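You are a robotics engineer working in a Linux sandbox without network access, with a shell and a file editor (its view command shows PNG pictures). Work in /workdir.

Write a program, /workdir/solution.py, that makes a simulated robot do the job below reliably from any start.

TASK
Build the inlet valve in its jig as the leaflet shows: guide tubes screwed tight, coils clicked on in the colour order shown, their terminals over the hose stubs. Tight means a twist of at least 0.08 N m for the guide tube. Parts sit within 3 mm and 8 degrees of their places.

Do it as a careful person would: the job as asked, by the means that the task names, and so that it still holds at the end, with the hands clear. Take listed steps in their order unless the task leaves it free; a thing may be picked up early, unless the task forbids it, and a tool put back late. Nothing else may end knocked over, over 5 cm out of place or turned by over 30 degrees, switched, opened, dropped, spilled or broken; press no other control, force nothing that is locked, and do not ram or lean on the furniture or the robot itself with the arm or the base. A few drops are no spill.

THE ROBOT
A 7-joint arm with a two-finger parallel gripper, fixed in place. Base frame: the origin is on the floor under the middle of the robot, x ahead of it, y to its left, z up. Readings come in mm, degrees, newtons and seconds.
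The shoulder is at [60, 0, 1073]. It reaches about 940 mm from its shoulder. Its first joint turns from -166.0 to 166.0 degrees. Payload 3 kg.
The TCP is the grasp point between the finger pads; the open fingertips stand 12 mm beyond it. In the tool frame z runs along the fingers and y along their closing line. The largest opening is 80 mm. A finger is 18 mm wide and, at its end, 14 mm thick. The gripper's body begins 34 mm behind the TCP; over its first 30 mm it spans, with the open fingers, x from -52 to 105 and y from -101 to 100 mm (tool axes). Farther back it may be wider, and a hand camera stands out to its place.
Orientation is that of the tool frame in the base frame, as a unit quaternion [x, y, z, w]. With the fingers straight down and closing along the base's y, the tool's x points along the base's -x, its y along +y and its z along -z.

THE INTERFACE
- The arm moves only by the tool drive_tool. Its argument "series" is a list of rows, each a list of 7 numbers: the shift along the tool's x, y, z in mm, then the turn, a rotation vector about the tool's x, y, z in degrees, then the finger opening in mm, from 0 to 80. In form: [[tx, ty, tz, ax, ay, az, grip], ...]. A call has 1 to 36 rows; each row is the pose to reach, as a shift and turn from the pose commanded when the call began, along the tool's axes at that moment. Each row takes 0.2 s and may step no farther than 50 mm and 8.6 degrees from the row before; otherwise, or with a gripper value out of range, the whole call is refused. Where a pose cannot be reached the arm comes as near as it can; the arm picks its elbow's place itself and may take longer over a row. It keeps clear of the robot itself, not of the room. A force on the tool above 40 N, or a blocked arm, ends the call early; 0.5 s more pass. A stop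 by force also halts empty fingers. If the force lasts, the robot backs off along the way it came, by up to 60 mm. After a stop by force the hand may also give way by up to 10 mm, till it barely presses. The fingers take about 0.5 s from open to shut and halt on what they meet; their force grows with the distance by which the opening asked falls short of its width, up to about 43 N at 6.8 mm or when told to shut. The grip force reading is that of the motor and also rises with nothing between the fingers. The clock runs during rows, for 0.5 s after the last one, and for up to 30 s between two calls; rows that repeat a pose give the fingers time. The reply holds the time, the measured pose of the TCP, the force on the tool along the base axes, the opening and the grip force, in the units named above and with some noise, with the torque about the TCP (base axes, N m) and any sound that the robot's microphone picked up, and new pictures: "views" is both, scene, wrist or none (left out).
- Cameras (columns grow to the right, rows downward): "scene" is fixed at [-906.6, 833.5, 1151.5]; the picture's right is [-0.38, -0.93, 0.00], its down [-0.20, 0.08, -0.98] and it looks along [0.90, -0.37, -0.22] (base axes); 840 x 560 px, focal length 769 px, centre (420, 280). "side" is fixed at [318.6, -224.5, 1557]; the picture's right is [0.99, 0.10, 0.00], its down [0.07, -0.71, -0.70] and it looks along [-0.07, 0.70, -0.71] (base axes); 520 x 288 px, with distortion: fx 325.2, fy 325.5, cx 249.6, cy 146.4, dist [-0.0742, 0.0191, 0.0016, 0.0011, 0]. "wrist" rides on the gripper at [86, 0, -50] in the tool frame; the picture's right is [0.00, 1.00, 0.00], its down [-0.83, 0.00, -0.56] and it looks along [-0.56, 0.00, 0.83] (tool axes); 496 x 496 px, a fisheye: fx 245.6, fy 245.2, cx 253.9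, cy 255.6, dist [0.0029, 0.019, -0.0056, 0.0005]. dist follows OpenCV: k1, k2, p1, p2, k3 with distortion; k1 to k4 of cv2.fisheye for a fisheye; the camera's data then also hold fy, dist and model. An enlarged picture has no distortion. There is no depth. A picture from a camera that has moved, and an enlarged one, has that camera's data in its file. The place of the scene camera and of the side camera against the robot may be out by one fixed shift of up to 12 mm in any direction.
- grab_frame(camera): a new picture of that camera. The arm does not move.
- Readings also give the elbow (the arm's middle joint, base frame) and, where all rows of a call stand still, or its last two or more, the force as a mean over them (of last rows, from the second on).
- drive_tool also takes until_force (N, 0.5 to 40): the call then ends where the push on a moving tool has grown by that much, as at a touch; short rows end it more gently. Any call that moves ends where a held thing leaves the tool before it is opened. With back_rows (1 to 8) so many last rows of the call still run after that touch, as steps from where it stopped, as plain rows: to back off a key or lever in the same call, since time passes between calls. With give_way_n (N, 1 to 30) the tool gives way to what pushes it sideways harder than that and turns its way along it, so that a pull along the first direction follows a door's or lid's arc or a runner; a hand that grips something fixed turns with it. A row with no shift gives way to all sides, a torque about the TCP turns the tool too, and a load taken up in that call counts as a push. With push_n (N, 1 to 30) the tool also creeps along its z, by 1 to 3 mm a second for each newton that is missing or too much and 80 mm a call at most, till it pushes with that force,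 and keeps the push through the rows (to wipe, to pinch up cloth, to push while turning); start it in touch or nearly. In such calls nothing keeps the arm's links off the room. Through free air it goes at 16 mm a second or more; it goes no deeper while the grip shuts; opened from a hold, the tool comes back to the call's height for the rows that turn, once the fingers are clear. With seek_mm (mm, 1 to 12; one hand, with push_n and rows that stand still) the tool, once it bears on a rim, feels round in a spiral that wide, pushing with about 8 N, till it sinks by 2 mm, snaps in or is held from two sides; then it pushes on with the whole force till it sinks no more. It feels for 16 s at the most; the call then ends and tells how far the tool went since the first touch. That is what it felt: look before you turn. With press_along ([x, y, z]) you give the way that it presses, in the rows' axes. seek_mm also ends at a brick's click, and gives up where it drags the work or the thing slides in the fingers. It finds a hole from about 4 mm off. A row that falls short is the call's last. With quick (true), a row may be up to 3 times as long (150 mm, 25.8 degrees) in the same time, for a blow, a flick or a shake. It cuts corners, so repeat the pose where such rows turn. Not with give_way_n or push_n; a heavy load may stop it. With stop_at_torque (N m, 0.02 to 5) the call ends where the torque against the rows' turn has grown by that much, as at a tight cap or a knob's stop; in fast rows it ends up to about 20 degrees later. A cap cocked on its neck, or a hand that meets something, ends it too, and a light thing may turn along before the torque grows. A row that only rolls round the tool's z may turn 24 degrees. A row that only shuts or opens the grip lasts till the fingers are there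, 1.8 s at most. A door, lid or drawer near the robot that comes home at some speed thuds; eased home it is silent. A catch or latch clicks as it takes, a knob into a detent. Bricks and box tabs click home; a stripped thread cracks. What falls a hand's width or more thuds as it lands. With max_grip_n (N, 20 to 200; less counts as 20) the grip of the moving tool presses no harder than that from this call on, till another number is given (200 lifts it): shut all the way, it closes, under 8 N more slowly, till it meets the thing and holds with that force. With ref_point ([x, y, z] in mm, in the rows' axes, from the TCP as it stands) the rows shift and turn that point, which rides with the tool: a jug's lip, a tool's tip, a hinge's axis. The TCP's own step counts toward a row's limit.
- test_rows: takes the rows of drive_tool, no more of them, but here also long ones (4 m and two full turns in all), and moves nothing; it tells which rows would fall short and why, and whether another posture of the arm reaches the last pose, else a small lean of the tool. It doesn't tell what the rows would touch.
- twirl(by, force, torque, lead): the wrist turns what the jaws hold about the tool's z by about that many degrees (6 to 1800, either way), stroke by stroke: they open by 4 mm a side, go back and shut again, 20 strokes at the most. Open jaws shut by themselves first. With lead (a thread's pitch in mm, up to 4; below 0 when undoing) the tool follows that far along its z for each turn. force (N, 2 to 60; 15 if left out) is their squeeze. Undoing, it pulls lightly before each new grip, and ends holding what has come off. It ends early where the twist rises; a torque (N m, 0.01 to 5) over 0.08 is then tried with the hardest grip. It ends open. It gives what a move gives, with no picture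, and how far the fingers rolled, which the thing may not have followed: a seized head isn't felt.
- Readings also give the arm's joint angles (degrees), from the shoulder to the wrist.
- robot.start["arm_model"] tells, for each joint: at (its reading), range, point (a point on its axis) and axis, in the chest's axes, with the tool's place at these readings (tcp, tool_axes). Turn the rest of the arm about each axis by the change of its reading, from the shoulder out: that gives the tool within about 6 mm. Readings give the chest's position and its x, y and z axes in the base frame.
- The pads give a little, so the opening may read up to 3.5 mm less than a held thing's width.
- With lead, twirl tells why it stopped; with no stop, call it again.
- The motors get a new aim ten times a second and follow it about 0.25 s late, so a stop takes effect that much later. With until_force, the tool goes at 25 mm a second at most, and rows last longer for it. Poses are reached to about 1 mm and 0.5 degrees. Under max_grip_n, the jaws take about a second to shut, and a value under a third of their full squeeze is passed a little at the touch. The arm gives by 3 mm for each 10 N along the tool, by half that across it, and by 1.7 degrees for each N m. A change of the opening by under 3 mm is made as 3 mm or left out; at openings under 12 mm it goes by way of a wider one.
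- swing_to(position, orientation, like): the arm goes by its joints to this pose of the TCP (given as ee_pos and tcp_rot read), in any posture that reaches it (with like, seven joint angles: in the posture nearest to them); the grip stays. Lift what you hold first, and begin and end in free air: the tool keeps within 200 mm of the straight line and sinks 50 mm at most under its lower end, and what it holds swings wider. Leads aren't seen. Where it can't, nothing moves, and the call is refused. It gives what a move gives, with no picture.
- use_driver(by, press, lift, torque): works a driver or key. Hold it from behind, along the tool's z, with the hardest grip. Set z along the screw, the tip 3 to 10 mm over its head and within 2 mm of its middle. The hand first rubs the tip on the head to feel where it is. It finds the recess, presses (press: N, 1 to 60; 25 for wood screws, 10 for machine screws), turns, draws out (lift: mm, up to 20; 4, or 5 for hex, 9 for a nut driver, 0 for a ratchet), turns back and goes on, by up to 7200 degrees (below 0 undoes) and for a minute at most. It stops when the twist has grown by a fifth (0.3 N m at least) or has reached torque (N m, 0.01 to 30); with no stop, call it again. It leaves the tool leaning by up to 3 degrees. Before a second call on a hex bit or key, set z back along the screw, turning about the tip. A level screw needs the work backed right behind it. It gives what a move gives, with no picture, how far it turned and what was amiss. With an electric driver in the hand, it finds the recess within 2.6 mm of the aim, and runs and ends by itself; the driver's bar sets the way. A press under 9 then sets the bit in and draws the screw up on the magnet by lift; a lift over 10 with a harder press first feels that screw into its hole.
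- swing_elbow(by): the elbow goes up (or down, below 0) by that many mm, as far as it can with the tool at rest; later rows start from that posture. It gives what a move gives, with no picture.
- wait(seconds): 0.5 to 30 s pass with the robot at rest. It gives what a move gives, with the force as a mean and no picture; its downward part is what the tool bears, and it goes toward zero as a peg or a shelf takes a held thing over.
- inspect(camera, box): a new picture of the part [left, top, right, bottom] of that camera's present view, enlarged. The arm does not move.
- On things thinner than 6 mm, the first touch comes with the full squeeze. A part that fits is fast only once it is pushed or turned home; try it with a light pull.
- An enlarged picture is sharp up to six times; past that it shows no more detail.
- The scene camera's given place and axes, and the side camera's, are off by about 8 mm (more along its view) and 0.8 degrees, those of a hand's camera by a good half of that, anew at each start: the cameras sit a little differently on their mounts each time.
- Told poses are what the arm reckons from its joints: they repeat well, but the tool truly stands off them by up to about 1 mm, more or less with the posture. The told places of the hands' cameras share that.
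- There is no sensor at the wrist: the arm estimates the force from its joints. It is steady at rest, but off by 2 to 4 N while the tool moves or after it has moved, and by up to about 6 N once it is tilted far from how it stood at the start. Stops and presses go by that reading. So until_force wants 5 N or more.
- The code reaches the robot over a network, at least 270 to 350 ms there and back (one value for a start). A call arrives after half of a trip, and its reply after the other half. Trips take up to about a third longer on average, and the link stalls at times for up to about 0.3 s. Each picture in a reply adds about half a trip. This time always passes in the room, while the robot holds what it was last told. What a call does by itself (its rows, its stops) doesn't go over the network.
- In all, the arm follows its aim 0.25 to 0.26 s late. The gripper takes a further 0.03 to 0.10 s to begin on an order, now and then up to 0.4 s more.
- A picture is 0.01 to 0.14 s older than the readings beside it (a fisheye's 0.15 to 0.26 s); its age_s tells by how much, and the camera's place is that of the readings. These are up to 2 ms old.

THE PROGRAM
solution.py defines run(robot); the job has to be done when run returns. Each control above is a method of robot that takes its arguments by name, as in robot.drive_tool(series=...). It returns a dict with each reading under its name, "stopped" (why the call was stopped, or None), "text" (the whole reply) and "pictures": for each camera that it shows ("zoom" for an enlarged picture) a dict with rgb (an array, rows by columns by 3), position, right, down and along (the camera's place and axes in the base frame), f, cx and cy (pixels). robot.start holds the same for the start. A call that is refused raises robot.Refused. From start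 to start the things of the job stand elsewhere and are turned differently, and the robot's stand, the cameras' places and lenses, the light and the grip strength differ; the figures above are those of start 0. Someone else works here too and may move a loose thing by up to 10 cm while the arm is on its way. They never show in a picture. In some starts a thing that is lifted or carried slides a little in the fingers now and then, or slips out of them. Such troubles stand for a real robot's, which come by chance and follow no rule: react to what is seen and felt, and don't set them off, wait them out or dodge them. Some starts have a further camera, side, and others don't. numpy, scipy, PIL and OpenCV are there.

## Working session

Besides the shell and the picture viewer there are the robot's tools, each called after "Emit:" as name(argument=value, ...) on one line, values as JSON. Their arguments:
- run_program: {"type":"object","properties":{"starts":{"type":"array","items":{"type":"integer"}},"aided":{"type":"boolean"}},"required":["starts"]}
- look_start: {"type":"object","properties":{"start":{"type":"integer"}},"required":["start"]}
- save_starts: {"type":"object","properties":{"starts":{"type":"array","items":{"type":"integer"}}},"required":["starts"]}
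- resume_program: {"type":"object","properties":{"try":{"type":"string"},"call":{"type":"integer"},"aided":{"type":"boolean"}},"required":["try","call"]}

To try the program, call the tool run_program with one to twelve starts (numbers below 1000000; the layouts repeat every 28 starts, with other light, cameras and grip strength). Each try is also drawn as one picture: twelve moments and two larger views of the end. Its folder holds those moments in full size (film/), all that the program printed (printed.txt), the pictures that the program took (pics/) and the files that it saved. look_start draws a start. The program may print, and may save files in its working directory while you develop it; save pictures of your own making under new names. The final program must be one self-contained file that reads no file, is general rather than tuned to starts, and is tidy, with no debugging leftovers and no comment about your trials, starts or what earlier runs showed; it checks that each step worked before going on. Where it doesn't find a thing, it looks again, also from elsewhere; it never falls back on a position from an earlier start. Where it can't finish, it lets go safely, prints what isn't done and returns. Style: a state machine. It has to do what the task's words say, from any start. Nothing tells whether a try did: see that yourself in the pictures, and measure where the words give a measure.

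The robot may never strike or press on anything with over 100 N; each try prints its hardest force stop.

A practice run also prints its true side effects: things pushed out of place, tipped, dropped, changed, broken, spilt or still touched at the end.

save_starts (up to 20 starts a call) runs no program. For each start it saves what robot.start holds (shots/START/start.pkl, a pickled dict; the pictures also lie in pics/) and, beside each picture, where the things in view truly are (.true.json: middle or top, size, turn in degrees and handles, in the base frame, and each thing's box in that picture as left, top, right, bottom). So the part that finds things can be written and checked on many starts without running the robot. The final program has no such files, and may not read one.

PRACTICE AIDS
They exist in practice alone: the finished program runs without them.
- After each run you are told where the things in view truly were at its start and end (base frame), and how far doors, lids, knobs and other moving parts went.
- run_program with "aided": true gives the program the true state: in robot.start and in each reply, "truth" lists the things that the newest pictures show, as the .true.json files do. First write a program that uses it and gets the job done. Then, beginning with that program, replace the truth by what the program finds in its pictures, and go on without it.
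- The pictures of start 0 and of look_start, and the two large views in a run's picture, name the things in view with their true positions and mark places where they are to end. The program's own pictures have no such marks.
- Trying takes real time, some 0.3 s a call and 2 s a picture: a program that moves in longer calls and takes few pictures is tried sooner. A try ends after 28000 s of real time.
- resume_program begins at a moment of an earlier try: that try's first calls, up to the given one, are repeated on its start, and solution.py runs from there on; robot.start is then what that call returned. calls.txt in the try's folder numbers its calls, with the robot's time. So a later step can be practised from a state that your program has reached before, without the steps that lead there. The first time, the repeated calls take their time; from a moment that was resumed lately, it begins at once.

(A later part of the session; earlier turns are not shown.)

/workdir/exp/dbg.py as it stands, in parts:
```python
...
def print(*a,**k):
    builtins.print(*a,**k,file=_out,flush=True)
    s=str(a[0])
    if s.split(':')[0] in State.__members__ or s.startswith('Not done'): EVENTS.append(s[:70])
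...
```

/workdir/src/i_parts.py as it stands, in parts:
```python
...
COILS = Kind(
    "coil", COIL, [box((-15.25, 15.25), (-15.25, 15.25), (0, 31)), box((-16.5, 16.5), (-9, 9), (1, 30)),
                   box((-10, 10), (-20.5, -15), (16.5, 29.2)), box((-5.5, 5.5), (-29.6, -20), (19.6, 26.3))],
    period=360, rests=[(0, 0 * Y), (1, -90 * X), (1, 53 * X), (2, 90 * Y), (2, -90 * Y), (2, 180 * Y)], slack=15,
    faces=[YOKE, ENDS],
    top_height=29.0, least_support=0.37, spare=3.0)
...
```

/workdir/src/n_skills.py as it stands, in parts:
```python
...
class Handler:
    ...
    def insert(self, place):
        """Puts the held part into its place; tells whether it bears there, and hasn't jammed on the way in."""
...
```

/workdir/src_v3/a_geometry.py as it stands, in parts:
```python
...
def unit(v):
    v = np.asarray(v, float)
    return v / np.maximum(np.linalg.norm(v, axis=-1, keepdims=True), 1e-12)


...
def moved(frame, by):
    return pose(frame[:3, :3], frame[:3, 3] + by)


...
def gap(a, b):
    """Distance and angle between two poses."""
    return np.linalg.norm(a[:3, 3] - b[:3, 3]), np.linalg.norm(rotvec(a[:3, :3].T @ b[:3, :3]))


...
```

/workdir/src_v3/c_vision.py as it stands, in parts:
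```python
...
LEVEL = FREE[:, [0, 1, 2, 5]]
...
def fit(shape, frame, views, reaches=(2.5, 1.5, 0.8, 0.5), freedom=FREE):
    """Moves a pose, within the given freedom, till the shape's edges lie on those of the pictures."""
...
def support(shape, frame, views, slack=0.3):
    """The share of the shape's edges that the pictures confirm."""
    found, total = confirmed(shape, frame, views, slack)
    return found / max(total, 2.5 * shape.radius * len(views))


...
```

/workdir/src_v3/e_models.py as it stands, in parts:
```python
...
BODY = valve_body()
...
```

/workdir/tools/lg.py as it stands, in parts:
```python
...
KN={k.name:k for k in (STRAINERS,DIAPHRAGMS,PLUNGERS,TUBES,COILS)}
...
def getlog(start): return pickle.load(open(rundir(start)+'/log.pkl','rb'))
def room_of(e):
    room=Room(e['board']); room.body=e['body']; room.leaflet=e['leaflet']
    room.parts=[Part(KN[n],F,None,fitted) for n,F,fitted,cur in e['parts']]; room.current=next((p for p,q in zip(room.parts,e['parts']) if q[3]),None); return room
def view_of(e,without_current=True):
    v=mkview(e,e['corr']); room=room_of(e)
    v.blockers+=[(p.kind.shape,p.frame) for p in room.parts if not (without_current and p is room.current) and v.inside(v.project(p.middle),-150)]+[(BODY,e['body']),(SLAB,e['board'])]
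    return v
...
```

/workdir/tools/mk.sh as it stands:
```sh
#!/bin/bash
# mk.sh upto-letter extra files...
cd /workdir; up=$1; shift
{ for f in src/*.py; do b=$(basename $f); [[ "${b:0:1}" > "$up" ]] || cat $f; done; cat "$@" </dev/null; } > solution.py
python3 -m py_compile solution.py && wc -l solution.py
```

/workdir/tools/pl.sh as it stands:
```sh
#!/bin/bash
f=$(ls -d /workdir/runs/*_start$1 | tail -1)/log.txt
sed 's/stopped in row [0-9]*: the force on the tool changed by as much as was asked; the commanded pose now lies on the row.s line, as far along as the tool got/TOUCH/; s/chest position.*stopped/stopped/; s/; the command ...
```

```bash
cd /workdir; for s in 114 139 120 125; do echo == $s; W=150 tools/pl.sh $s | grep -E "BODY|survey body|FEEL|isn't|FINISH|: the" | grep -v twist | grep -v "stop:"; done
```

```text
== 114
   BODY SET AT [-75.6   0.5  49.9] [0.63 0.18 0.  ] -1.926985040990325
   survey body True [0.16 2.07 2.16] [5.8 0.1 0.9] False [[0.6, -9.1, 25.6]]
   FEEL from [-75.2   0.2  47.2]
   FEEL to [-74.2  -0.6  40.9]
   survey body True [ 0.6  -0.4  -0.27] [0.  0.  0.1] True [[1.6, -9.1, 23.6]]
   BODY SET AT [-74.4  -2.7  51.9] [-1.91 -0.49  0.  ] -0.5330774450280242
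   survey body True [-1.07 -1.83  4.93] [-4.8  1.8  0.9] False [[0.6, -8.1, 29.6]]
   FEEL from [-74.9   0.   47.2]
   FEEL to [-74.7  -0.5  41.3]
   survey body True [ 0.63 -0.38 -0.44] [0.  0.  0.1] True [[1.6, -9.1, 23.6]]
   BODY SET AT [-78.2  -0.7  49.4] [-0.39  2.99  0.  ] 1.3124942065192533
   survey body True [-3.25 -2.53  6.48] [ 0.1  0.  -1.6] False [[-2.3, -11.1, 30.6]]
   survey body True [-0.29  0.2  -0.32] [ 0.   0.  -0.1] True [[0.6, -9.1, 23.6]]
   FEEL from [ 74.7  -0.  107.1]
   FEEL to [74.9 -0.4 76.6]
   survey body True [-0.28  0.06 -0.02] [ 0.   0.  -0.1] True [[0.6, -9.1, 23.6]]
   BODY SET AT [-72.8   0.7  48.9] [ 0.62 -3.6   0.  ] -1.1950521372302143
   survey body True [ 0.38  0.33 -0.1 ] [ 0.  0. -0.] True [[1.6, -8.1, 23.6]]
   BODY SET AT [-73.4   0.8  48.5] [ 0.82 -2.16  0.  ] 0.6614845398136779
   survey body True [0.06 0.61 3.52] [ 0.1  1.8 -0.4] False [[1.6, -8.1, 27.6]]
   FEEL from [-75.1   0.5  48.1]
   FEEL to [-74.5  -0.6  41.7]
   survey body True [ 0.54 -0.3  -0.05] [0.  0.  0.1] True [[1.6, -9.1, 23.6]]
   BODY SET AT [-72.7   0.4  49.2] [ 0.02 -2.62  0.  ] 1.1702181702663332
   survey body True [ 0.44 -0.02  0.03] [ 0.   0.  -0.1] True [[0.6, -9.1, 23.6]]
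   BODY SET AT [-78.5  -0.2  47.9] [-0.94  2.9   0.  ] 0.7352087957292293
   survey body True [-4.68 -0.07  3.37] [-0.1  1.8 -0.2] False [[-3.4, -9.1, 27.6]]
   FEEL from [-75.8   0.3  48.1]
   FEEL to [-74.8  -0.6  41.8]
   survey body True [ 0.56 -0.17 -0.55] [0.  0.  0.1] True [[1.6, -9.1, 23.6]]
RECHECK: the valve body isn't where it was
   survey body True [ 0.42 -0.28  0.04] [0.  0.  0.1] True [[1.6, -9.1, 23.6]]
[2412] FINISH  (real 1640)
== 139
   BODY SET AT [-78.5  -4.3  49.9] [-4.71  3.17  0.  ] -1.3711884897675963
   survey body True [-3.79 -2.83  5.3 ] [-4.9  1.9  1.5] False [[-3.0, -7.8, 29.6]]
   survey body True [ 0.62 -0.49  3.19] [-0.7 -1.6 -0.2] False [[-0.0, -7.8, 27.6]]
   survey body True [-0.08  0.49 -1.16] [ 0.   0.  -0.1] True [[-0.0, -7.8, 23.6]]
   BODY SET AT [-77.8   1.4  48.7] [0.38 2.66 0.  ] -0.4207182713455313
   survey body True [-2.94  1.86  6.28] [0.2 0.  0.1] False [[-3.0, -5.8, 30.6]]
   survey body True [-0.09 -0.71 -0.2 ] [ 0.   0.  -0.1] True [[-0.0, -7.8, 23.6]]
   BODY SET AT [-77.6  -0.5  49.5] [0.33 2.35 0.  ] -1.705395916479326
   survey body True [-2.87  1.95  6.18] [0.2 0.  1.4] False [[-3.0, -5.8, 30.6]]
   survey body True [-0.38 -0.04 -0.59] [ 0.   0.  -0.1] True [[-0.0, -7.8, 23.6]]
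   FEEL from [-25.5   0.5  57.1]
   FEEL to [-25.1   0.5  47.7]
GRASP: the fingers didn't close on the diaphragm as they should
   FEEL from [74.3  0.6 56.6]
   FEEL to [76.  -1.1 47.9]
   survey body True [ 0.15  0.12 -0.39] [ 0.  0. -0.] True [[-0.0, -7.8, 23.6]]
   BODY SET AT [-75.6   1.1  51.9] [3.74 0.43 0.  ] 0.30655941993038427
   survey body True [-2.94 -0.31  3.39] [ 0.3  2.  -0.3] False [[-2.0, -7.8, 27.6]]
   FEEL from [-75.1  -0.2  48.9]
   FEEL to [-74.1  -0.6  42.4]
   survey body True [ 0.45 -0.74 -0.25] [ 0.   0.  -0.1] True [[-0.0, -7.8, 23.6]]
   BODY SET AT [-75.5  -1.   48.6] [-2.98 -0.61  0.  ] -0.535572352538249
   survey body True [-1.8  -0.72  3.76] [-0.   2.   0.4] False [[-1.0, -7.8, 27.6]]
   FEEL from [-75.6   0.3  48.2]
   FEEL to [-75.6   0.7  48.1]
   survey body True [-2.24  1.09  3.57] [ 1.   1.5 -0.1] False [[-1.0, -6.8, 27.6]]
   FEEL from [-75.7   0.1  48.5]
   FEEL to [-74.9  -0.7  48.4]
   survey body True [-1.5   0.83  3.68] [1.1 1.5 0.1] False [[-1.0, -7.8, 26.6]]
   FEEL from [-75.8   0.2  48.2]
   FEEL to [-75.1  -0.4  48.3]
   survey body True [-1.15  0.55  3.39] [0.8 1.6 0.1] False [[-0.0, -7.8, 26.6]]
   FEEL from [-75.3   0.   47.8]
   FEEL to [-75.    0.4  41.7]
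   survey body True [ 0.41  0.58 -0.24] [ 0.   0.  -0.1] True [[1.0, -6.8, 23.6]]
   BODY SET AT [-76.2   0.9  48.1] [2.24 0.59 0.  ] -0.6710481528329302
   survey body True [-3.11  0.04  3.58] [-0.1  2.3 -0.1] False [[-2.0, -6.8, 27.6]]
   FEEL from [-76.    0.1  48.6]
   FEEL to [-74.   -0.3  42.2]
   survey body True [ 0.36 -0.74 -0.08] [ 0.   0.  -0.1] True [[1.0, -7.8, 23.6]]
   BODY SET AT [-72.8  -0.8  49.1] [-2.59 -4.07  0.  ] 1.3488774077615426
   survey body True [ 0.45 -0.61  3.6 ] [0.3 1.9 0.3] False [[1.0, -7.8, 27.6]]
   FEEL from [-75.4  -0.2  48.9]
   FEEL to [-74.2  -0.1  42.4]
   survey body True [ 0.53 -0.75 -0.17] [ 0.  0. -0.] True [[1.0, -7.8, 23.6]]
[2780] FINISH  (real 1871)
== 120
   BODY SET AT [-73.2   1.1  49.9] [ 1.05 -2.56  0.  ] 0.2176449103557001
   survey body True [2.54 0.07 6.08] [ 6.  -1.3 -0.2] False [[0.9, -12.8, 29.7]]
   FEEL from [-76.3  -0.1  48.7]
   FEEL to [-76.1   0.8  47.8]
   survey body True [-2.4  -0.16  2.91] [-0.4  1.8 -0.2] False [[-2.1, -8.8, 27.7]]
   FEEL from [-75.2  -0.2  47.5]
   FEEL to [-74.5  -0.   41.4]
   survey body True [ 0.47 -0.56 -0.78] [0.  0.  0.2] True [[0.9, -9.8, 23.7]]
   BODY SET AT [-73.2  -0.2  49.3] [ 0.47 -3.97  0.  ] -0.8351173305694917
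   survey body True [ 0.6  -0.36 -0.36] [0.  0.  0.2] True [[-0.1, -9.8, 23.7]]
   BODY SET AT [-74.7   2.   52.1] [ 4.68 -0.12  0.  ] -0.4565601371726302
   survey body True [-1.73 -0.21  3.09] [ 0.5  1.8 -0.4] False [[-1.1, -9.8, 27.7]]
   FEEL from [-75.2   0.2  47.8]
   FEEL to [-74.7   0.1  41.7]
   survey body True [ 0.71 -0.45 -0.41] [0.  0.  0.2] True [[0.9, -9.8, 23.7]]
   FEEL from [25.2  0.1 83.5]
   FEEL to [24.9 -0.7 72.8]
GRASP: the coil isn't where it was
   survey body True [-0.36 -0.64  0.09] [ 0.   0.  -0.1] True [[-0.1, -9.8, 23.7]]
   BODY SET AT [-76.9  -0.5  48.6] [-0.24  1.87  0.  ] -1.8629079271557782
   survey body True [-2.41 -0.29  3.3 ] [0.1 1.8 0.3] False [[-2.1, -9.8, 27.7]]
   FEEL from [-75.3   0.1  47.7]
   FEEL to [-74.1   0.6  41.2]
   survey body True [ 0.59 -0.27 -0.12] [ 0.   0.  -0.3] True [[-0.1, -9.8, 23.7]]
   BODY SET AT [-77.9  -0.2  48.6] [0.09 2.93 0.  ] -1.6651782134574127
   survey body True [-3.79 -0.43  3.24] [0.2 1.7 0.3] False [[-3.1, -9.8, 27.7]]
   FEEL from [-76.5  -0.1  47.4]
   FEEL to [-74.4  -0.   40.3]
   survey body True [ 0.8  -0.61 -0.37] [ 0.   0.  -0.1] True [[0.9, -9.8, 23.7]]
   BODY SET AT [-73.9  -1.8  52.1] [-4.94  1.51  0.  ] 0.25662925257844194
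   survey body True [-0.   -0.62  2.85] [0.6 1.6 0.1] False [[0.9, -9.8, 27.7]]
   FEEL from [-76.5   0.1  47. ]
   FEEL to [-74.5   0.   40.8]
   survey body True [ 0.32 -0.46  0.37] [0. 0. 0.] True [[0.9, -9.8, 23.7]]
   BODY SET AT [-73.3  -1.7  52. ] [-3.55 -3.22  0.  ] 0.5184643277794869
   survey body True [ 0.28 -0.24  3.15] [-0.1  1.7  0.1] False [[0.9, -9.8, 27.7]]
   FEEL from [-75.7   0.1  47.8]
   FEEL to [-74.4  -0.1  41.6]
   survey body True [ 0.58 -0.57 -0.55] [ 0.   0.  -0.1] True [[0.9, -9.8, 23.7]]
[2650] FINISH  (real 1881)
== 125
   BODY SET AT [-73.7  -4.3  49.4] [-1.95 -4.48  0.  ] 1.4872418451539402
   survey body True [ 0.47 -5.88  6.48] [ 0.3 -0.1 -1.5] False [[1.8, -15.5, 30.5]]
   FEEL from [-75.3  -0.1  48.5]
   FEEL to [-74.7   0.4  41.7]
   survey body True [ 0.48  0.33 -0.18] [ 0.  0. -0.] True [[1.8, -8.5, 23.5]]
   BODY SET AT [-74.9   2.3  49.2] [0.93 1.18 0.  ] 1.6256282240564843
   survey body True [-0.34  0.82  6.34] [ 0.1 -0.1 -1.6] False [[0.4, -8.5, 30.5]]
   survey body True [0.63 0.09 3.27] [-0.3 -1.7 -0.3] False [[1.1, -9.2, 27.5]]
   survey body True [ 0.41  0.38 -0.34] [ 0.   0.  -0.1] True [[1.1, -9.2, 23.5]]
   BODY SET AT [-78.5  -2.3  48.8] [-4.75  0.44  0.  ] 1.74252386319344
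   survey body True [-3.64 -3.52  6.35] [ 0.3 -0.1 -1.6] False [[-3.1, -13.4, 30.5]]
   survey body True [-0.15  0.6  -0.43] [ 0.   0.  -0.1] True [[1.1, -9.2, 23.5]]
GRASP: the diaphragm isn't where it was
   FEEL from [-25.2   1.   56. ]
   FEEL to [-25.2  -1.9  47.6]
   FEEL from [25.5  0.8 81.6]
   FEEL to [24.6  0.7 72.8]
   survey body True [ 0.17  0.96 -0.57] [0. 0. 0.] True [[1.8, -8.5, 23.5]]
RECHECK: the valve body isn't where it was
   survey body True [ 0.16  0.42 -0.49] [0.  0.  0.1] True [[1.8, -8.5, 23.5]]
RECHECK: the valve body isn't where it was
   survey body True [ 0.33  0.28 -0.35] [0. 0. 0.] True [[1.8, -8.5, 23.5]]
   BODY SET AT [-73.2   1.2  52.6] [6.36 0.01 0.  ] -0.23606974518849855
   survey body True [-0.86  1.2   3.87] [ 0.9  1.7 -0.5] False [[0.4, -8.5, 27.5]]
   FEEL from [-75.8   0.1  47.9]
   FEEL to [-74.9  -0.4  41.6]
   survey body True [ 0.42 -0.29  0.14] [ 0.  0. -0.] True [[1.1, -9.2, 23.5]]
RECHECK: the valve body isn't where it was
   survey body True [ 0.28  0.02 -0.12] [ 0.  0. -0.] True [[1.1, -9.2, 23.5]]
   BODY SET AT [-73.4  -0.3  49. ] [ 2.86 -2.4   0.  ] -0.019193379376235775
   survey body True [ 0.19  0.11 -0.05] [ 0.   0.  -0.1] True [[1.1, -9.2, 23.5]]
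RECHECK: the valve body isn't where it was
   survey body True [ 0.15  0.11 -0.06] [ 0.   0.  -0.1] True [[1.1, -9.2, 23.5]]
   BODY SET AT [-75.2   1.   49.6] [2.03 1.03 0.  ] 1.1626892236852453
   survey body True [-2.23  1.39  3.62] [ 1.   1.7 -0.5] False [[-0.3, -9.2, 27.5]]
   FEEL from [-75.5   0.   48.2]
   FEEL to [-75.4  -0.5  42.1]
   survey body True [ 0.3   0.26 -0.08] [0.  0.  0.2] True [[1.1, -9.2, 23.5]]
   BODY SET AT [-76.9  -1.1  48.9] [-4.28 -0.71  0.  ] 1.673166552963901
   survey body True [-2.66  0.07  3.1 ] [ 0.4  1.6 -0. ] False [[-0.3, -9.2, 27.5]]
   FEEL from [-75.7  -0.3  47.9]
   FEEL to [-75.3  -0.4  41.7]
   survey body True [ 0.59 -0.02 -0.19] [ 0.  0. -0.] True [[1.8, -9.9, 23.5]]
[2766] FINISH  (real 1803)
```

```bash
cd /workdir; W=150 tools/pl.sh 125 | sed -n '/INSPECT/,$p' | grep -v "stop:" | head -70; grep -h "^   body" runs/03[01]*/log.txt | awk '{print $(NF-2)}' | sort -n | head -20 | xargs; cat tools/lg.py
```

```text
[2064] INSPECT  (real 1338)
[2064] CHECK_JIG  (real 1338)
   survey body True [ 0.17  0.96 -0.57] [0. 0. 0.] True [[1.8, -8.5, 23.5]]
[2092] RECHECK  (real 1354)
   body [ 0.16 -0.62 -0.16] -0.03 0.65 2 #225
   misfit [0.5 2.3] [0.23 0.3  0.36] [-0.8 -0.8 -2. ] 2 sup 0.7 credit 0.69
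Done: yellow strainer in the inlet
[2101] RECHECK  (real 1361)
   body [ 0.22 -0.18  0.57] -0.01 0.54 2 #227
   misfit [0.5 1. ] [0.22 0.17 0.4 ] [ 0.3 -0.3 -0.9] 2 sup 0.57 credit 0.57
Done: red coil on seat 1
[2111] RECHECK  (real 1369)
RECHECK: the valve body isn't where it was
[2121] RECOVER  (real 1374)
[2125] CHECK_JIG  (real 1376)
   survey body True [ 0.16  0.42 -0.49] [0.  0.  0.1] True [[1.8, -8.5, 23.5]]
[2147] RECHECK  (real 1389)
   body [ 0.29 -0.1   0.54] -0.02 0.42 2 #235
   misfit [0.6 1. ] [ 0.22 -0.05  0.57] [ 0.5  0.  -0.9] 2 sup 0.63 credit 0.63
Done: blue coil on seat 2
[2156] RECHECK  (real 1397)
RECHECK: the valve body isn't where it was
[2167] RECOVER  (real 1403)
[2171] CHECK_JIG  (real 1404)
   survey body True [ 0.33  0.28 -0.35] [0. 0. 0.] True [[1.8, -8.5, 23.5]]
[2192] RECHECK  (real 1416)
   body [ 0.11 -0.28  0.32] 0.2 0.44 2 #243
   misfit [0.3 0.7] [ 0.22  0.15 -0.2 ] [-0.1 -0.7  0.2] 2 sup 0.62 credit 0.62
Done: green coil on seat 3
   BODY SET AT [-73.2   1.2  52.6] [6.36 0.01 0.  ] -0.23606974518849855
[2226] INSPECT  (real 1441)
[2226] CHECK_JIG  (real 1441)
   survey body True [-0.86  1.2   3.87] [ 0.9  1.7 -0.5] False [[0.4, -8.5, 27.5]]
[2241] PUT_BACK  (real 1450)
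   FEEL from [-75.8   0.1  47.9]
   FEEL to [-74.9  -0.4  41.6]
[2272] CHECK_JIG  (real 1473)
   survey body True [ 0.42 -0.29  0.14] [ 0.  0. -0.] True [[1.1, -9.2, 23.5]]
[2298] RECHECK  (real 1488)
   body [ 0.01 -0.11 -0.15] 0.04 0.57 2 #252
   misfit [0.6 1.8] [ 0.18 -0.11  0.58] [-0.9  1.   1.2] 2 sup 0.64 credit 0.63
Done: yellow strainer in the inlet
[2306] RECHECK  (real 1494)
   body [ 0.09 -0.12  0.1 ] -0.05 0.5 2 #254
   misfit [0.9 1.4] [-0.36  0.13  0.8 ] [ 1.4  0.2 -0.1] 2 sup 0.54 credit 0.54
Done: red coil on seat 1
[2316] RECHECK  (real 1503)
RECHECK: the valve body isn't where it was
[2327] RECOVER  (real 1509)
[2330] CHECK_JIG  (real 1510)
   survey body True [ 0.28  0.02 -0.12] [ 0.  0. -0.] True [[1.1, -9.2, 23.5]]
[2353] RECHECK  (real 1523)
   body [ 0.33  0.02 -0.2 ] 0.12 0.39 2 #262
   misfit [0.4 1. ] [ 0.19 -0.06  0.31] [ 0.4 -0.2 -0.9] 2 sup 0.65 credit 0.65
Done: blue coil on seat 2
[2361] RECHECK  (real 1532)
   body [-0.37 -0.06  0.03] 0.15 0.43 2 #264
   misfit [0.6 0.6] [ 0.14 -0.36  0.49] [0.6 0.2 0.1] 2 sup 0.63 credit 0.63
Done: green coil on seat 3
   BODY SET AT [-73.4  -0.3  49. ] [ 2.86 -2.4   0.  ] -0.019193379376235775
[2399] INSPECT  (real 1557)
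[2399] CHECK_JIG  (real 1557)
   survey body True [ 0.19  0.11 -0.05] [ 0.   0.  -0.1] True [[1.1, -9.2, 23.5]]
[2421] RECHECK  (real 1570)
   body [ 0.39 -0.59  0.02] -0.02 0.59 2 #270
   misfit [0.7 2.8] [ 0.31 -0.11  0.63] [ 0.1 -0.6  2.8] 2 sup 0.67 credit 0.67
Done: yellow strainer in the inlet
[2430] RECHECK  (real 1577)
   body [ 0.3   0.49 -0.95] 0.08 0.49 2 #272
   misfit [1.5 0.7] [-0.6   0.07  1.42] [0.6 0.  0.3] 2 sup 0.61 credit 0.61
0.32 0.34 0.35 0.35 0.37 0.37 0.38 0.39 0.39 0.39 0.4 0.4 0.41 0.41 0.41 0.41 0.42 0.42 0.43 0.43
import sys,glob,pickle
sys.path.insert(0,'/workdir/tools')
from dev import *
g=load(); globals().update(g)
KN={k.name:k for k in (STRAINERS,DIAPHRAGMS,PLUNGERS,TUBES,COILS)}
def rundir(start): return sorted(glob.glob(f'/workdir/runs/*_start{start}'))[-1]
def getlog(start): return pickle.load(open(rundir(start)+'/log.pkl','rb'))
def room_of(e):
    room=Room(e['board']); room.body=e['body']; room.leaflet=e['leaflet']
    room.parts=[Part(KN[n],F,None,fitted) for n,F,fitted,cur in e['parts']]; room.current=next((p for p,q in zip(room.parts,e['parts']) if q[3]),None); return room
def view_of(e,without_current=True):
    v=mkview(e,e['corr']); room=room_of(e)
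    v.blockers+=[(p.kind.shape,p.frame) for p in room.parts if not (without_current and p is room.current) and v.inside(v.project(p.middle),-150)]+[(BODY,e['body']),(SLAB,e['board'])]
    return v
def show(start,ns,cols=5,size=380,body=False,plain=False):
    L=getlog(start); ims=[]; lab=[]
    for n in ns:
        e=L[n-1]; v=view_of(e); room=room_of(e); items=[]
        if e['held']: items.append((KN[e['held'][0]].shape,e['T']@e['held'][1]))
        elif room.current: items.append((room.current.kind.shape,room.current.frame))
        if body: items.append((BODY,e['body']))
        ims.append(overlay(v,[] if plain else items,up=1,gam=0.6)); lab.append(f"{n} {e['tag'][:40]}")
    montage(ims,cols,size,labels=lab)
if __name__=='__main__':
    a=sys.argv[1:]; fl={k:True for k in ('body','plain') if k in a}; a=[x for x in a if x not in fl]
    show(int(a[0]),[int(x) for x in a[1:]],**fl)
def planner_at(start,n):
    e=getlog(start)[n-1]; room=room_of(e); hand=Hand(FakeRobot(start%28)); pl=Planner(hand,room)
    hand.tool=hand.aim=e['T']; hand.correction=e['corr']; hand.posture=e.get('posture',None)
    if hand.posture is None:
        hand.posture=np.array(start_(start%28)['joint angles']); hand.posture=pl.reach(e['T'][None])[0][0]
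    return e,room,hand,pl
from dev import start as start_
```

```bash
cd /workdir; export OMP_NUM_THREADS=1 OPENBLAS_NUM_THREADS=1; python3 tools/lg.py 125 228 229 234 235 236 237 242 243 body; cat src/c_vision.py | sed -n 90,272p
```

```text
        return ((pixels > margin) & (pixels < self.size - margin)).all(-1)

    def scale(self, point):
        """Pixels per mm at a point."""
        return self.focal[0] / max((point - self.eye) @ self.frame[:3, 2], 1.0)

    def blocked(self, points):
        hidden = np.zeros(len(points), bool)
        for shape, frame in self.blockers:
            back = inverse(frame)
            hidden |= shape.hides(carry(back, self.eye), carry(back, points))
        return hidden


def visible_edges(shape, frame, view):
    points, tangents, weights = shape.outline(carry(inverse(frame), view.eye))
    world = carry(frame, points)
    keep = view.inside(view.project(world), 4)
    keep[keep] = ~view.blocked(world[keep])
    return points[keep], tangents[keep], weights[keep]


@dataclass
class Matches:
    """Model edge points of one view, paired with the picture edges nearest to them."""
    world: np.ndarray
    pull: np.ndarray
    miss: np.ndarray
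    trust: np.ndarray
    weights: np.ndarray


def match_edges(edges, frame, view, reach):
    """Searches up to reach mm across each model edge; miss is in mm, pull is its gradient by the point's place."""
    points, tangents, weights = edges
    world = carry(frame, points)
    scale = view.scale(frame[:3, 3])
    pixels = view.project(world)
    along = unit(view.project(world + 0.1 * tangents @ frame[:3, :3].T) - pixels)
    across = along[:, ::-1] * [-1, 1]
    count = int(np.ceil(reach * scale)) + 2
    steps = np.arange(-count, count + 1)
    line = pixels[:, None] + steps[None, :, None] * across[:, None]
    before, on, after = (sample(view.tones, line + k * 2.0 * along[:, None]) for k in (-1, 0, 1))
    slope = np.linalg.norm(np.gradient(before + on + after, axis=1), axis=2) / 3 / 3 ** 0.5
    sideways = np.linalg.norm(after - before, axis=2) / 4 / 3 ** 0.5
    peak = (slope[:, 1:-1] >= slope[:, :-2]) & (slope[:, 1:-1] > slope[:, 2:])
    clean = np.maximum(slope - 1.5 * sideways, 0)[:, 1:-1] * peak
    strength = clean ** 2 / (clean ** 2 + EDGE_CONTRAST ** 2)
    best = (strength * clean ** 0.25 * np.exp(-1.5 * (steps[1:-1] / count) ** 2)).argmax(1)
    row = np.arange(len(best))
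    low, top, high = (slope[row, best + k] for k in range(3))
    offset = steps[best + 1] + np.clip((low - high) / (2 * np.minimum(low - 2 * top + high, -1e-9)), -1, 1)
    local = (world - view.eye) @ view.frame[:3, :3]
    pull = np.c_[across, -(across * local[:, :2]).sum(1) / local[:, 2]] * view.focal[0] / local[:, 2:] / scale
    return Matches(world, pull @ view.frame[:3, :3].T, offset / scale, strength[row, best], weights)


def robust_weights(matches, reach):
    return matches.weights * matches.trust / (1 + (matches.miss / (0.3 * reach)) ** 2) ** 2


def pose_jacobian(matches, pivot):
    return np.c_[matches.pull, np.radians(np.cross(matches.world - pivot, matches.pull))]


def nudged(frame, step, pivot):
    rotation = turn(step[3:])
    return pose(rotation @ frame[:3, :3], rotation @ (frame[:3, 3] - pivot) + pivot + step[:3])


FREE = np.eye(6)
LEVEL = FREE[:, [0, 1, 2, 5]]
SLIDING = FREE[:, [0, 1, 5]]


def fit(shape, frame, views, reaches=(2.5, 1.5, 0.8, 0.5), freedom=FREE):
    """Moves a pose, within the given freedom, till the shape's edges lie on those of the pictures."""
    for reach in reaches:
        edges = [(visible_edges(shape, frame, view), view) for view in views]
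        for _ in range(3):
            pivot = carry(frame, shape.middle)
            normal, push = 0.05 * np.diag([1, 1, 1, 0.1, 0.1, 0.1]), np.zeros(6)
            for shown, view in edges:
                if len(shown[0]):
                    span = max(reach, 2.5 / view.scale(pivot))
                    matches = match_edges(shown, frame, view, span)
                    jacobian, weights = pose_jacobian(matches, pivot), robust_weights(matches, span)
                    normal += jacobian.T @ (jacobian * weights[:, None])
                    push += jacobian.T @ (weights * matches.miss)
            step = freedom @ np.linalg.solve(freedom.T @ normal @ freedom, freedom.T @ push)
            frame = nudged(frame, step, pivot)
    return frame


def confirmed(shape, frame, views, slack=0.3):
    """The length of the shape's edges that the pictures confirm, and the length that should show."""
    found = total = 0.0
    for view in views:
        edges = visible_edges(shape, frame, view)
        if len(edges[0]):
            near = max(slack, 1.0 / view.scale(frame[:3, 3]))
            matches = match_edges(edges, frame, view, near)
            found += (matches.weights * matches.trust * np.exp(-0.5 * (matches.miss / near) ** 2)).sum()
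            total += matches.weights.sum()
    return found, total


def support(shape, frame, views, slack=0.3):
    """The share of the shape's edges that the pictures confirm."""
    found, total = confirmed(shape, frame, views, slack)
    return found / max(total, 2.5 * shape.radius * len(views))


def evidence(shape, frame, views, slack=0.3):
    """The confirmed edge length beyond chance: of two poses, the one that explains more has more."""
    found, total = confirmed(shape, frame, views, slack)
    return found - CHANCE * total


def scan(shape, rotations, middles, offsets, views, tolerance):
    """Scores each rotation, with the shape's middle at its given place plus each offset, against the pictures."""
    scores = np.zeros((len(rotations), len(offsets)), np.float32)
    centre = middles.mean(0)
    for view in views:
        spread = max(1, round(tolerance * view.scale(centre)))
        shrink = max(1, round(spread / 2))
        maps = view.responses(shrink, spread)
        height, width = maps.shape[1:]
        directions = (unit(view.eye - centre) @ rotations @ VIEW_DIRECTIONS.T).argmax(1)
        points, tangents = np.stack([shape.template(k) for k in directions], 1)
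        world = (points - shape.middle) @ rotations.transpose(0, 2, 1) + middles[:, None]
        pixels = view.project(world)
        along = view.project(world + 0.1 * tangents @ rotations.transpose(0, 2, 1)) - pixels
        layer = np.round(np.arctan2(-along[..., 0], along[..., 1]) * 8 / np.pi).astype(int) % 8
        slides = np.round((view.project(centre + offsets) - view.project(centre)) / shrink).astype(int)
        slides = np.clip(slides, -RESPONSE_BORDER // 2, RESPONSE_BORDER // 2)
        cells = np.clip((pixels / shrink).astype(int) + RESPONSE_BORDER, RESPONSE_BORDER // 2,
                        np.array([width, height]) - 1 - RESPONSE_BORDER // 2)
        starts = ((layer * height + cells[..., 1]) * width + cells[..., 0]).astype(np.int32)
        steps, back = np.unique((slides[:, 1] * width + slides[:, 0]).astype(np.int32), return_inverse=True)
        chunk = max(1, 30000 // len(steps))
        for k in range(0, len(rotations), chunk):
            sums = maps.ravel().take(starts[k:k + chunk, :, None] + steps).sum(1, dtype=np.uint16)
            scores[k:k + chunk] += sums[:, back]
    return scores / (255 * TEMPLATE_POINTS * len(views))


def best_poses(shape, rotations, middles, offsets, scores, count):
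    """The highest scoring poses of a scan that differ clearly from each other."""
    poses = []
    scores = scores.copy()
    for _ in range(count):
        r, o = np.unravel_index(scores.argmax(), scores.shape)
        if scores[r, o] > 0:
            poses.append(pose(rotations[r], middles[r] + offsets[o] - rotations[r] @ shape.middle))
        alike = np.einsum("nij,ij->n", rotations, rotations[r]) > 2.8
        scores[np.ix_(alike, np.linalg.norm(offsets - offsets[o], axis=1) < 4.5)] = 0
    return poses


def calibrate(shape, frame, views, correction, reaches):
    """Finds the hand camera's mounting error and the pose of a level shape seen from several sides."""
    for reach in reaches:
        edges = [visible_edges(shape, frame, view) for view in views]
        for _ in range(3):
            pivot = carry(frame, shape.middle)
            normal, push = 0.02 * np.eye(10), np.zeros(10)
            for shown, view in zip(edges, views):
                matches = match_edges(shown, frame, view, reach)
                own = np.kron(np.eye(2), view.frame[:3, :3])
                jacobian = np.c_[pose_jacobian(matches, pivot) @ LEVEL, -pose_jacobian(matches, view.eye) @ own]
                weights = robust_weights(matches, reach)
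                normal += jacobian.T @ (jacobian * weights[:, None])
                push += jacobian.T @ (weights * matches.miss)
            step = np.linalg.solve(normal, push)
            frame = nudged(frame, LEVEL @ step[:4], pivot)
            correction = correction @ pose(turn(step[7:]), step[4:7])
            for view in views:
                view.frame = view.told @ correction
    return frame, correction
```

View /workdir/tmp/a.png

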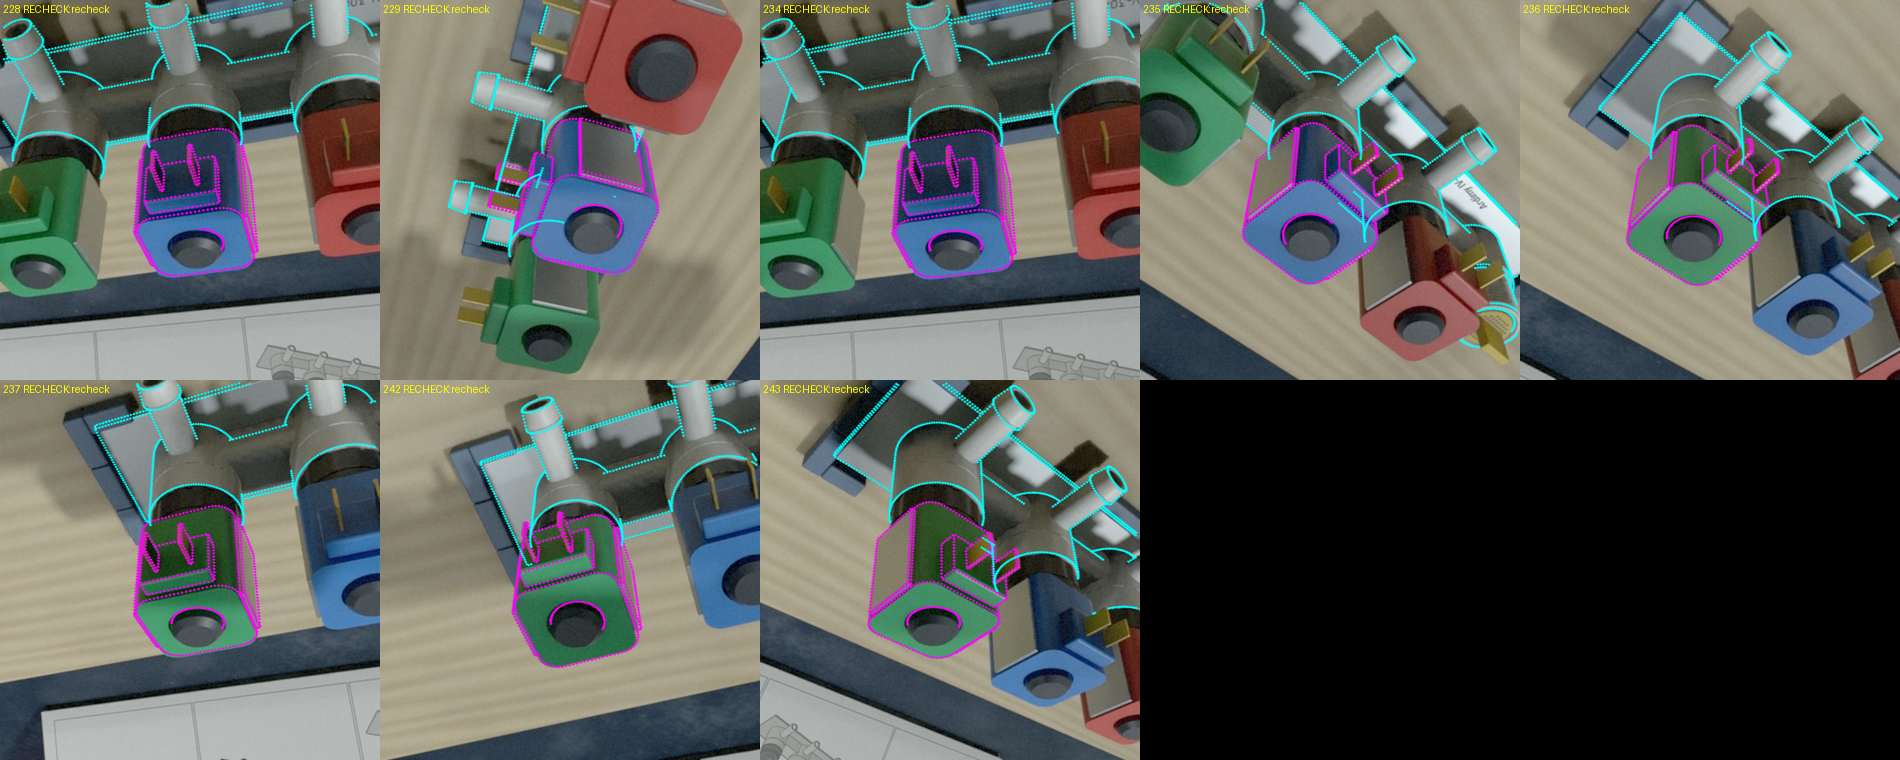

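```bash
cd /workdir; export OMP_NUM_THREADS=1 OPENBLAS_NUM_THREADS=1; cat > tmp/b3.py <<'EOF'
import sys; sys.path.insert(0,'/workdir/tools')
from lg import *
rng=np.random.default_rng(0)
for start in map(int,sys.argv[1:]):
    L=getlog(start); out={}
    n=0
    while n<len(L)-1:
        a,b=L[n],L[n+1]; st=a['tag'].split(':')[0]
        if st in('INSERT','VERIFY','RECHECK') and b['tag']==a['tag'] and 'check_hold' not in a['tag']:
            room=room_of(a); n+=2
            if a['held']: kind=KN[a['held'][0]]
            elif room.current: kind=room.current.kind
            else: continue
            if kind is not COILS: continue
            r=[]
            for block in (False,True):
                vs=[view_of(e) for e in (a,b)]
                for v,e in zip(vs,(a,b)):
                    if e['held']: v.blockers.append((kind.shape,e['T']@e['held'][1]))
                    elif block: v.blockers.append((kind.shape,room.current.frame))
                F=fit(BODY,a['body'],vs,(2,1.2,0.7,0.5),LEVEL); r.append(support(BODY,F,vs))
            d=rng.normal(size=3); d[2]=abs(d[2]); G=fit(BODY,moved(a['body'],7*unit(d)),vs,(2,1.2,0.7,0.5),LEVEL)
            r.append(support(BODY,G,vs) if gap(G,F)[0]>2 else np.nan)
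            out.setdefault(st,[]).append(r)
        else: n+=1
    for st,r in out.items():
        r=np.array(r); print(start,st,len(r),'min',r[:,:2].min(0).round(2),'mean',r[:,:2].mean(0).round(2),'wrong',np.sort(r[:,2])[::-1].round(2)[:8],flush=True)
EOF
tools/mk.sh z >/dev/null; (python3 tmp/b3.py 125 114 111 90 93 94 95 > tmp/o1.txt 2>&1 &) ; python3 tmp/b3.py 120 139 138 117 96 101 88 97 99 100 107 2>&1 | grep -v Warn; sleep 5; cat tmp/o1.txt
```

```text
120 INSERT 3 min [0.53 0.53] mean [0.53 0.53] wrong [0.21 0.17 0.08]
120 VERIFY 3 min [0.5  0.54] mean [0.52 0.56] wrong [0.21 0.15 0.13]
120 RECHECK 15 min [0.37 0.34] mean [0.5  0.52] wrong [0.32 0.3  0.21 0.19 0.17 0.17 0.14 0.12]
139 INSERT 3 min [0.54 0.54] mean [0.57 0.57] wrong [0.16 0.13 0.1 ]
139 VERIFY 3 min [0.51 0.54] mean [0.52 0.55] wrong [0.23 0.12 0.11]
139 RECHECK 15 min [0.35 0.35] mean [0.44 0.45] wrong [0.25 0.23 0.22 0.21 0.21 0.16 0.16 0.15]
138 INSERT 3 min [0.56 0.56] mean [0.59 0.59] wrong [0.11 0.1  0.07]
138 VERIFY 4 min [0.51 0.55] mean [0.55 0.59] wrong [0.24 0.17 0.14 0.13]
138 RECHECK 4 min [0.43 0.48] mean [0.47 0.5 ] wrong [0.31 0.29 0.23 0.21]
117 INSERT 3 min [0.55 0.55] mean [0.58 0.58] wrong [0.33 0.2  0.11]
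117 VERIFY 3 min [0.53 0.58] mean [0.56 0.6 ] wrong [0.27 0.18 0.14]
117 RECHECK 3 min [0.34 0.32] mean [0.47 0.47] wrong [0.21 0.19 0.11]
96 INSERT 3 min [0.49 0.49] mean [0.51 0.51] wrong [0.23 0.09 0.08]
96 VERIFY 3 min [0.24 0.3 ] mean [0.4  0.43] wrong [0.32 0.15 0.14]
96 RECHECK 3 min [0.43 0.49] mean [0.47 0.52] wrong [0.31 0.15 0.12]
101 INSERT 3 min [0.58 0.58] mean [0.61 0.61] wrong [0.25 0.16 0.08]
101 VERIFY 3 min [0.4  0.38] mean [0.47 0.48] wrong [0.34 0.33 0.15]
101 RECHECK 3 min [0.45 0.48] mean [0.48 0.49] wrong [0.2  0.19 0.18]
88 INSERT 3 min [0.54 0.54] mean [0.56 0.56] wrong [0.33 0.21 0.13]
88 VERIFY 3 min [0.53 0.56] mean [0.55 0.59] wrong [0.36 0.12 0.08]
88 RECHECK 3 min [0.37 0.36] mean [0.45 0.45] wrong [0.16 0.15 0.14]
97 INSERT 3 min [0.56 0.56] mean [0.57 0.57] wrong [0.16 0.14 0.13]
97 VERIFY 3 min [0.48 0.49] mean [0.54 0.56] wrong [0.25 0.24 0.11]
97 RECHECK 3 min [0.5  0.52] mean [0.52 0.54] wrong [0.26 0.25 0.18]
99 INSERT 3 min [0.54 0.54] mean [0.57 0.57] wrong [0.17 0.1  0.09]
99 VERIFY 3 min [0.48 0.53] mean [0.52 0.55] wrong [0.19 0.17 0.14]
99 RECHECK 3 min [0.33 0.5 ] mean [0.44 0.52] wrong [0.14 0.13 0.11]
100 INSERT 3 min [0.54 0.54] mean [0.6 0.6] wrong [0.15 0.11 0.06]
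100 VERIFY 3 min [0.5  0.54] mean [0.51 0.56] wrong [0.44 0.28 0.19]
100 RECHECK 3 min [0.42 0.41] mean [0.48 0.51] wrong [0.21 0.21 0.09]
107 INSERT 3 min [0.5 0.5] mean [0.57 0.57] wrong [0.25 0.16 0.06]
107 VERIFY 3 min [0.44 0.48] mean [0.54 0.58] wrong [0.18 0.16 0.14]
107 RECHECK 3 min [0.44 0.45] mean [0.47 0.49] wrong [0.21 0.14 0.08]
125 INSERT 3 min [0.5 0.5] mean [0.53 0.53] wrong [0.23 0.17 0.12]
125 VERIFY 3 min [0.39 0.4 ] mean [0.46 0.48] wrong [0.21 0.12 0.11]
125 RECHECK 19 min [0.23 0.2 ] mean [0.42 0.43] wrong [0.25 0.25 0.21 0.2  0.17 0.16 0.16 0.16]
114 INSERT 3 min [0.56 0.56] mean [0.61 0.61] wrong [0.21 0.18 0.14]
114 VERIFY 3 min [0.49 0.53] mean [0.57 0.6 ] wrong [0.21 0.18 0.12]
114 RECHECK 16 min [0.32 0.26] mean [0.47 0.48] wrong [0.29 0.23 0.2  0.2  0.16 0.16 0.15 0.14]
111 INSERT 3 min [0.55 0.55] mean [0.59 0.59] wrong [0.15 0.14 0.11]
111 VERIFY 4 min [0.49 0.53] mean [0.52 0.57] wrong [0.37 0.3  0.28 0.28]
111 RECHECK 4 min [0.46 0.47] mean [0.49 0.51] wrong [0.33 0.23 0.15 0.12]
90 INSERT 3 min [0.5 0.5] mean [0.55 0.55] wrong [0.31 0.13 0.08]
90 VERIFY 3 min [0.42 0.46] mean [0.53 0.57] wrong [0.33 0.18 0.1 ]
90 RECHECK 3 min [0.33 0.33] mean [0.39 0.41] wrong [0.24 0.11 0.1 ]
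93 INSERT 3 min [0.31 0.31] mean [0.45 0.45] wrong [0.11 0.09 0.09]
93 VERIFY 3 min [0.42 0.47] mean [0.47 0.51] wrong [0.24 0.09 0.07]
93 RECHECK 3 min [0.39 0.41] mean [0.4  0.43] wrong [0.17 0.14 0.09]
94 INSERT 3 min [0.43 0.43] mean [0.52 0.52] wrong [0.28 0.09 0.07]
94 VERIFY 3 min [0.53 0.57] mean [0.55 0.58] wrong [0.14 0.11 0.09]
94 RECHECK 3 min [0.47 0.48] mean [0.5 0.5] wrong [0.22 0.16 0.12]
95 INSERT 3 min [0.4 0.4] mean [0.54 0.54] wrong [0.33 0.16 0.12]
95 VERIFY 3 min [0.21 0.2 ] mean [0.42 0.45] wrong [0.23 0.18 0.12]
95 RECHECK 3 min [0.46 0.48] mean [0.48 0.51] wrong [0.16 0.14 0.14]
```

```bash
cd /workdir; for s in 95 96 93; do echo == $s; tools/pl.sh $s | grep -E "^   body|isn't" | tail -12; done; grep -h "^   body" runs/02[5-9]*/log.txt runs/03*/log.txt | awk '{print $(NF-2)}' | sort -n | awk '{a[NR]=$1} END{print NR, a[1],a[2],a[3],a[int(NR*.01)],a[int(NR*.05)],a[int(NR/2)]}'
```

```text
== 95
   body [-0.23  0.17 -0.1 ] -0.04 0.68 2 #162
   body [0.19 0.15 0.53] 0.06 0.55 2 #165
   body [-0.08 -0.23  0.1 ] 0.05 0.56 2 #174
   body [-0.05  0.11  0.1 ] 0.05 0.54 2 #177
   body [-0.04  0.13 -0.42] 0.0 0.4 2 #191
   body [-0.5  -0.22  0.  ] -0.02 0.52 2 #194
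   body [0.25 0.09 0.14] -0.0 0.65 2 #198
   body [-0.57 -0.08 -0.07] -0.12 0.65 2 #201
   body [ 0.48  0.18 -0.12] 0.05 0.6 2 #203
   body [-0.48 -0.32  0.12] 0.09 0.5 2 #205
   body [ 0.28  0.09 -0.28] -0.07 0.46 2 #207
   body [-0.19 -0.43  0.49] 0.29 0.48 2 #209
== 96
   body [-0.14  0.17 -0.35] -0.03 0.53 2 #168
   body [-0.17  0.02  0.39] -0.11 0.44 2 #171
   body [-0.    0.02  0.64] -0.16 0.52 2 #180
   body [ 0.11 -0.41 -1.22] -0.01 0.31 2 #183
   body [0.15 0.09 0.42] 0.2 0.51 2 #192
   body [-0.04 -0.3   0.04] 0.02 0.49 2 #195
   body [-0.02 -0.03 -0.1 ] 0.1 0.49 2 #205
   body [-0.1   0.1  -0.29] 0.11 0.45 2 #208
   body [ 0.15 -0.26  0.11] 0.06 0.57 2 #210
   body [-0.26  0.24 -0.21] 0.05 0.43 2 #212
   body [ 0.5  -0.16  0.17] -0.23 0.48 2 #214
   body [-0.34 -0.38  0.13] 0.16 0.49 2 #216
== 93
   body [-0.12  0.15 -0.44] -0.04 0.61 2 #154
   body [ 0.   -0.49 -0.03] 0.1 0.45 2 #157
   body [ 0.03 -0.05  0.57] -0.0 0.5 2 #161
   body [-0.09 -0.02 -0.19] 0.0 0.42 2 #164
   body [ 0.07 -0.    0.55] 0.12 0.55 2 #168
   body [0.16 0.14 0.2 ] -0.12 0.49 2 #171
   body [-0.27  0.38 -0.71] -0.17 0.31 2 #175
   body [-0.21 -0.37 -0.08] 0.22 0.5 2 #178
   body [ 0.29 -0.16  0.18] -0.08 0.63 2 #180
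   body [-0.07  0.45 -0.29] 0.16 0.41 2 #182
   body [ 0.17 -0.19  0.36] -0.18 0.4 2 #184
   body [-0.45 -0.73 -0.04] 0.57 0.42 2 #186
1053 0.31 0.31 0.32 0.35 0.43 0.56
```

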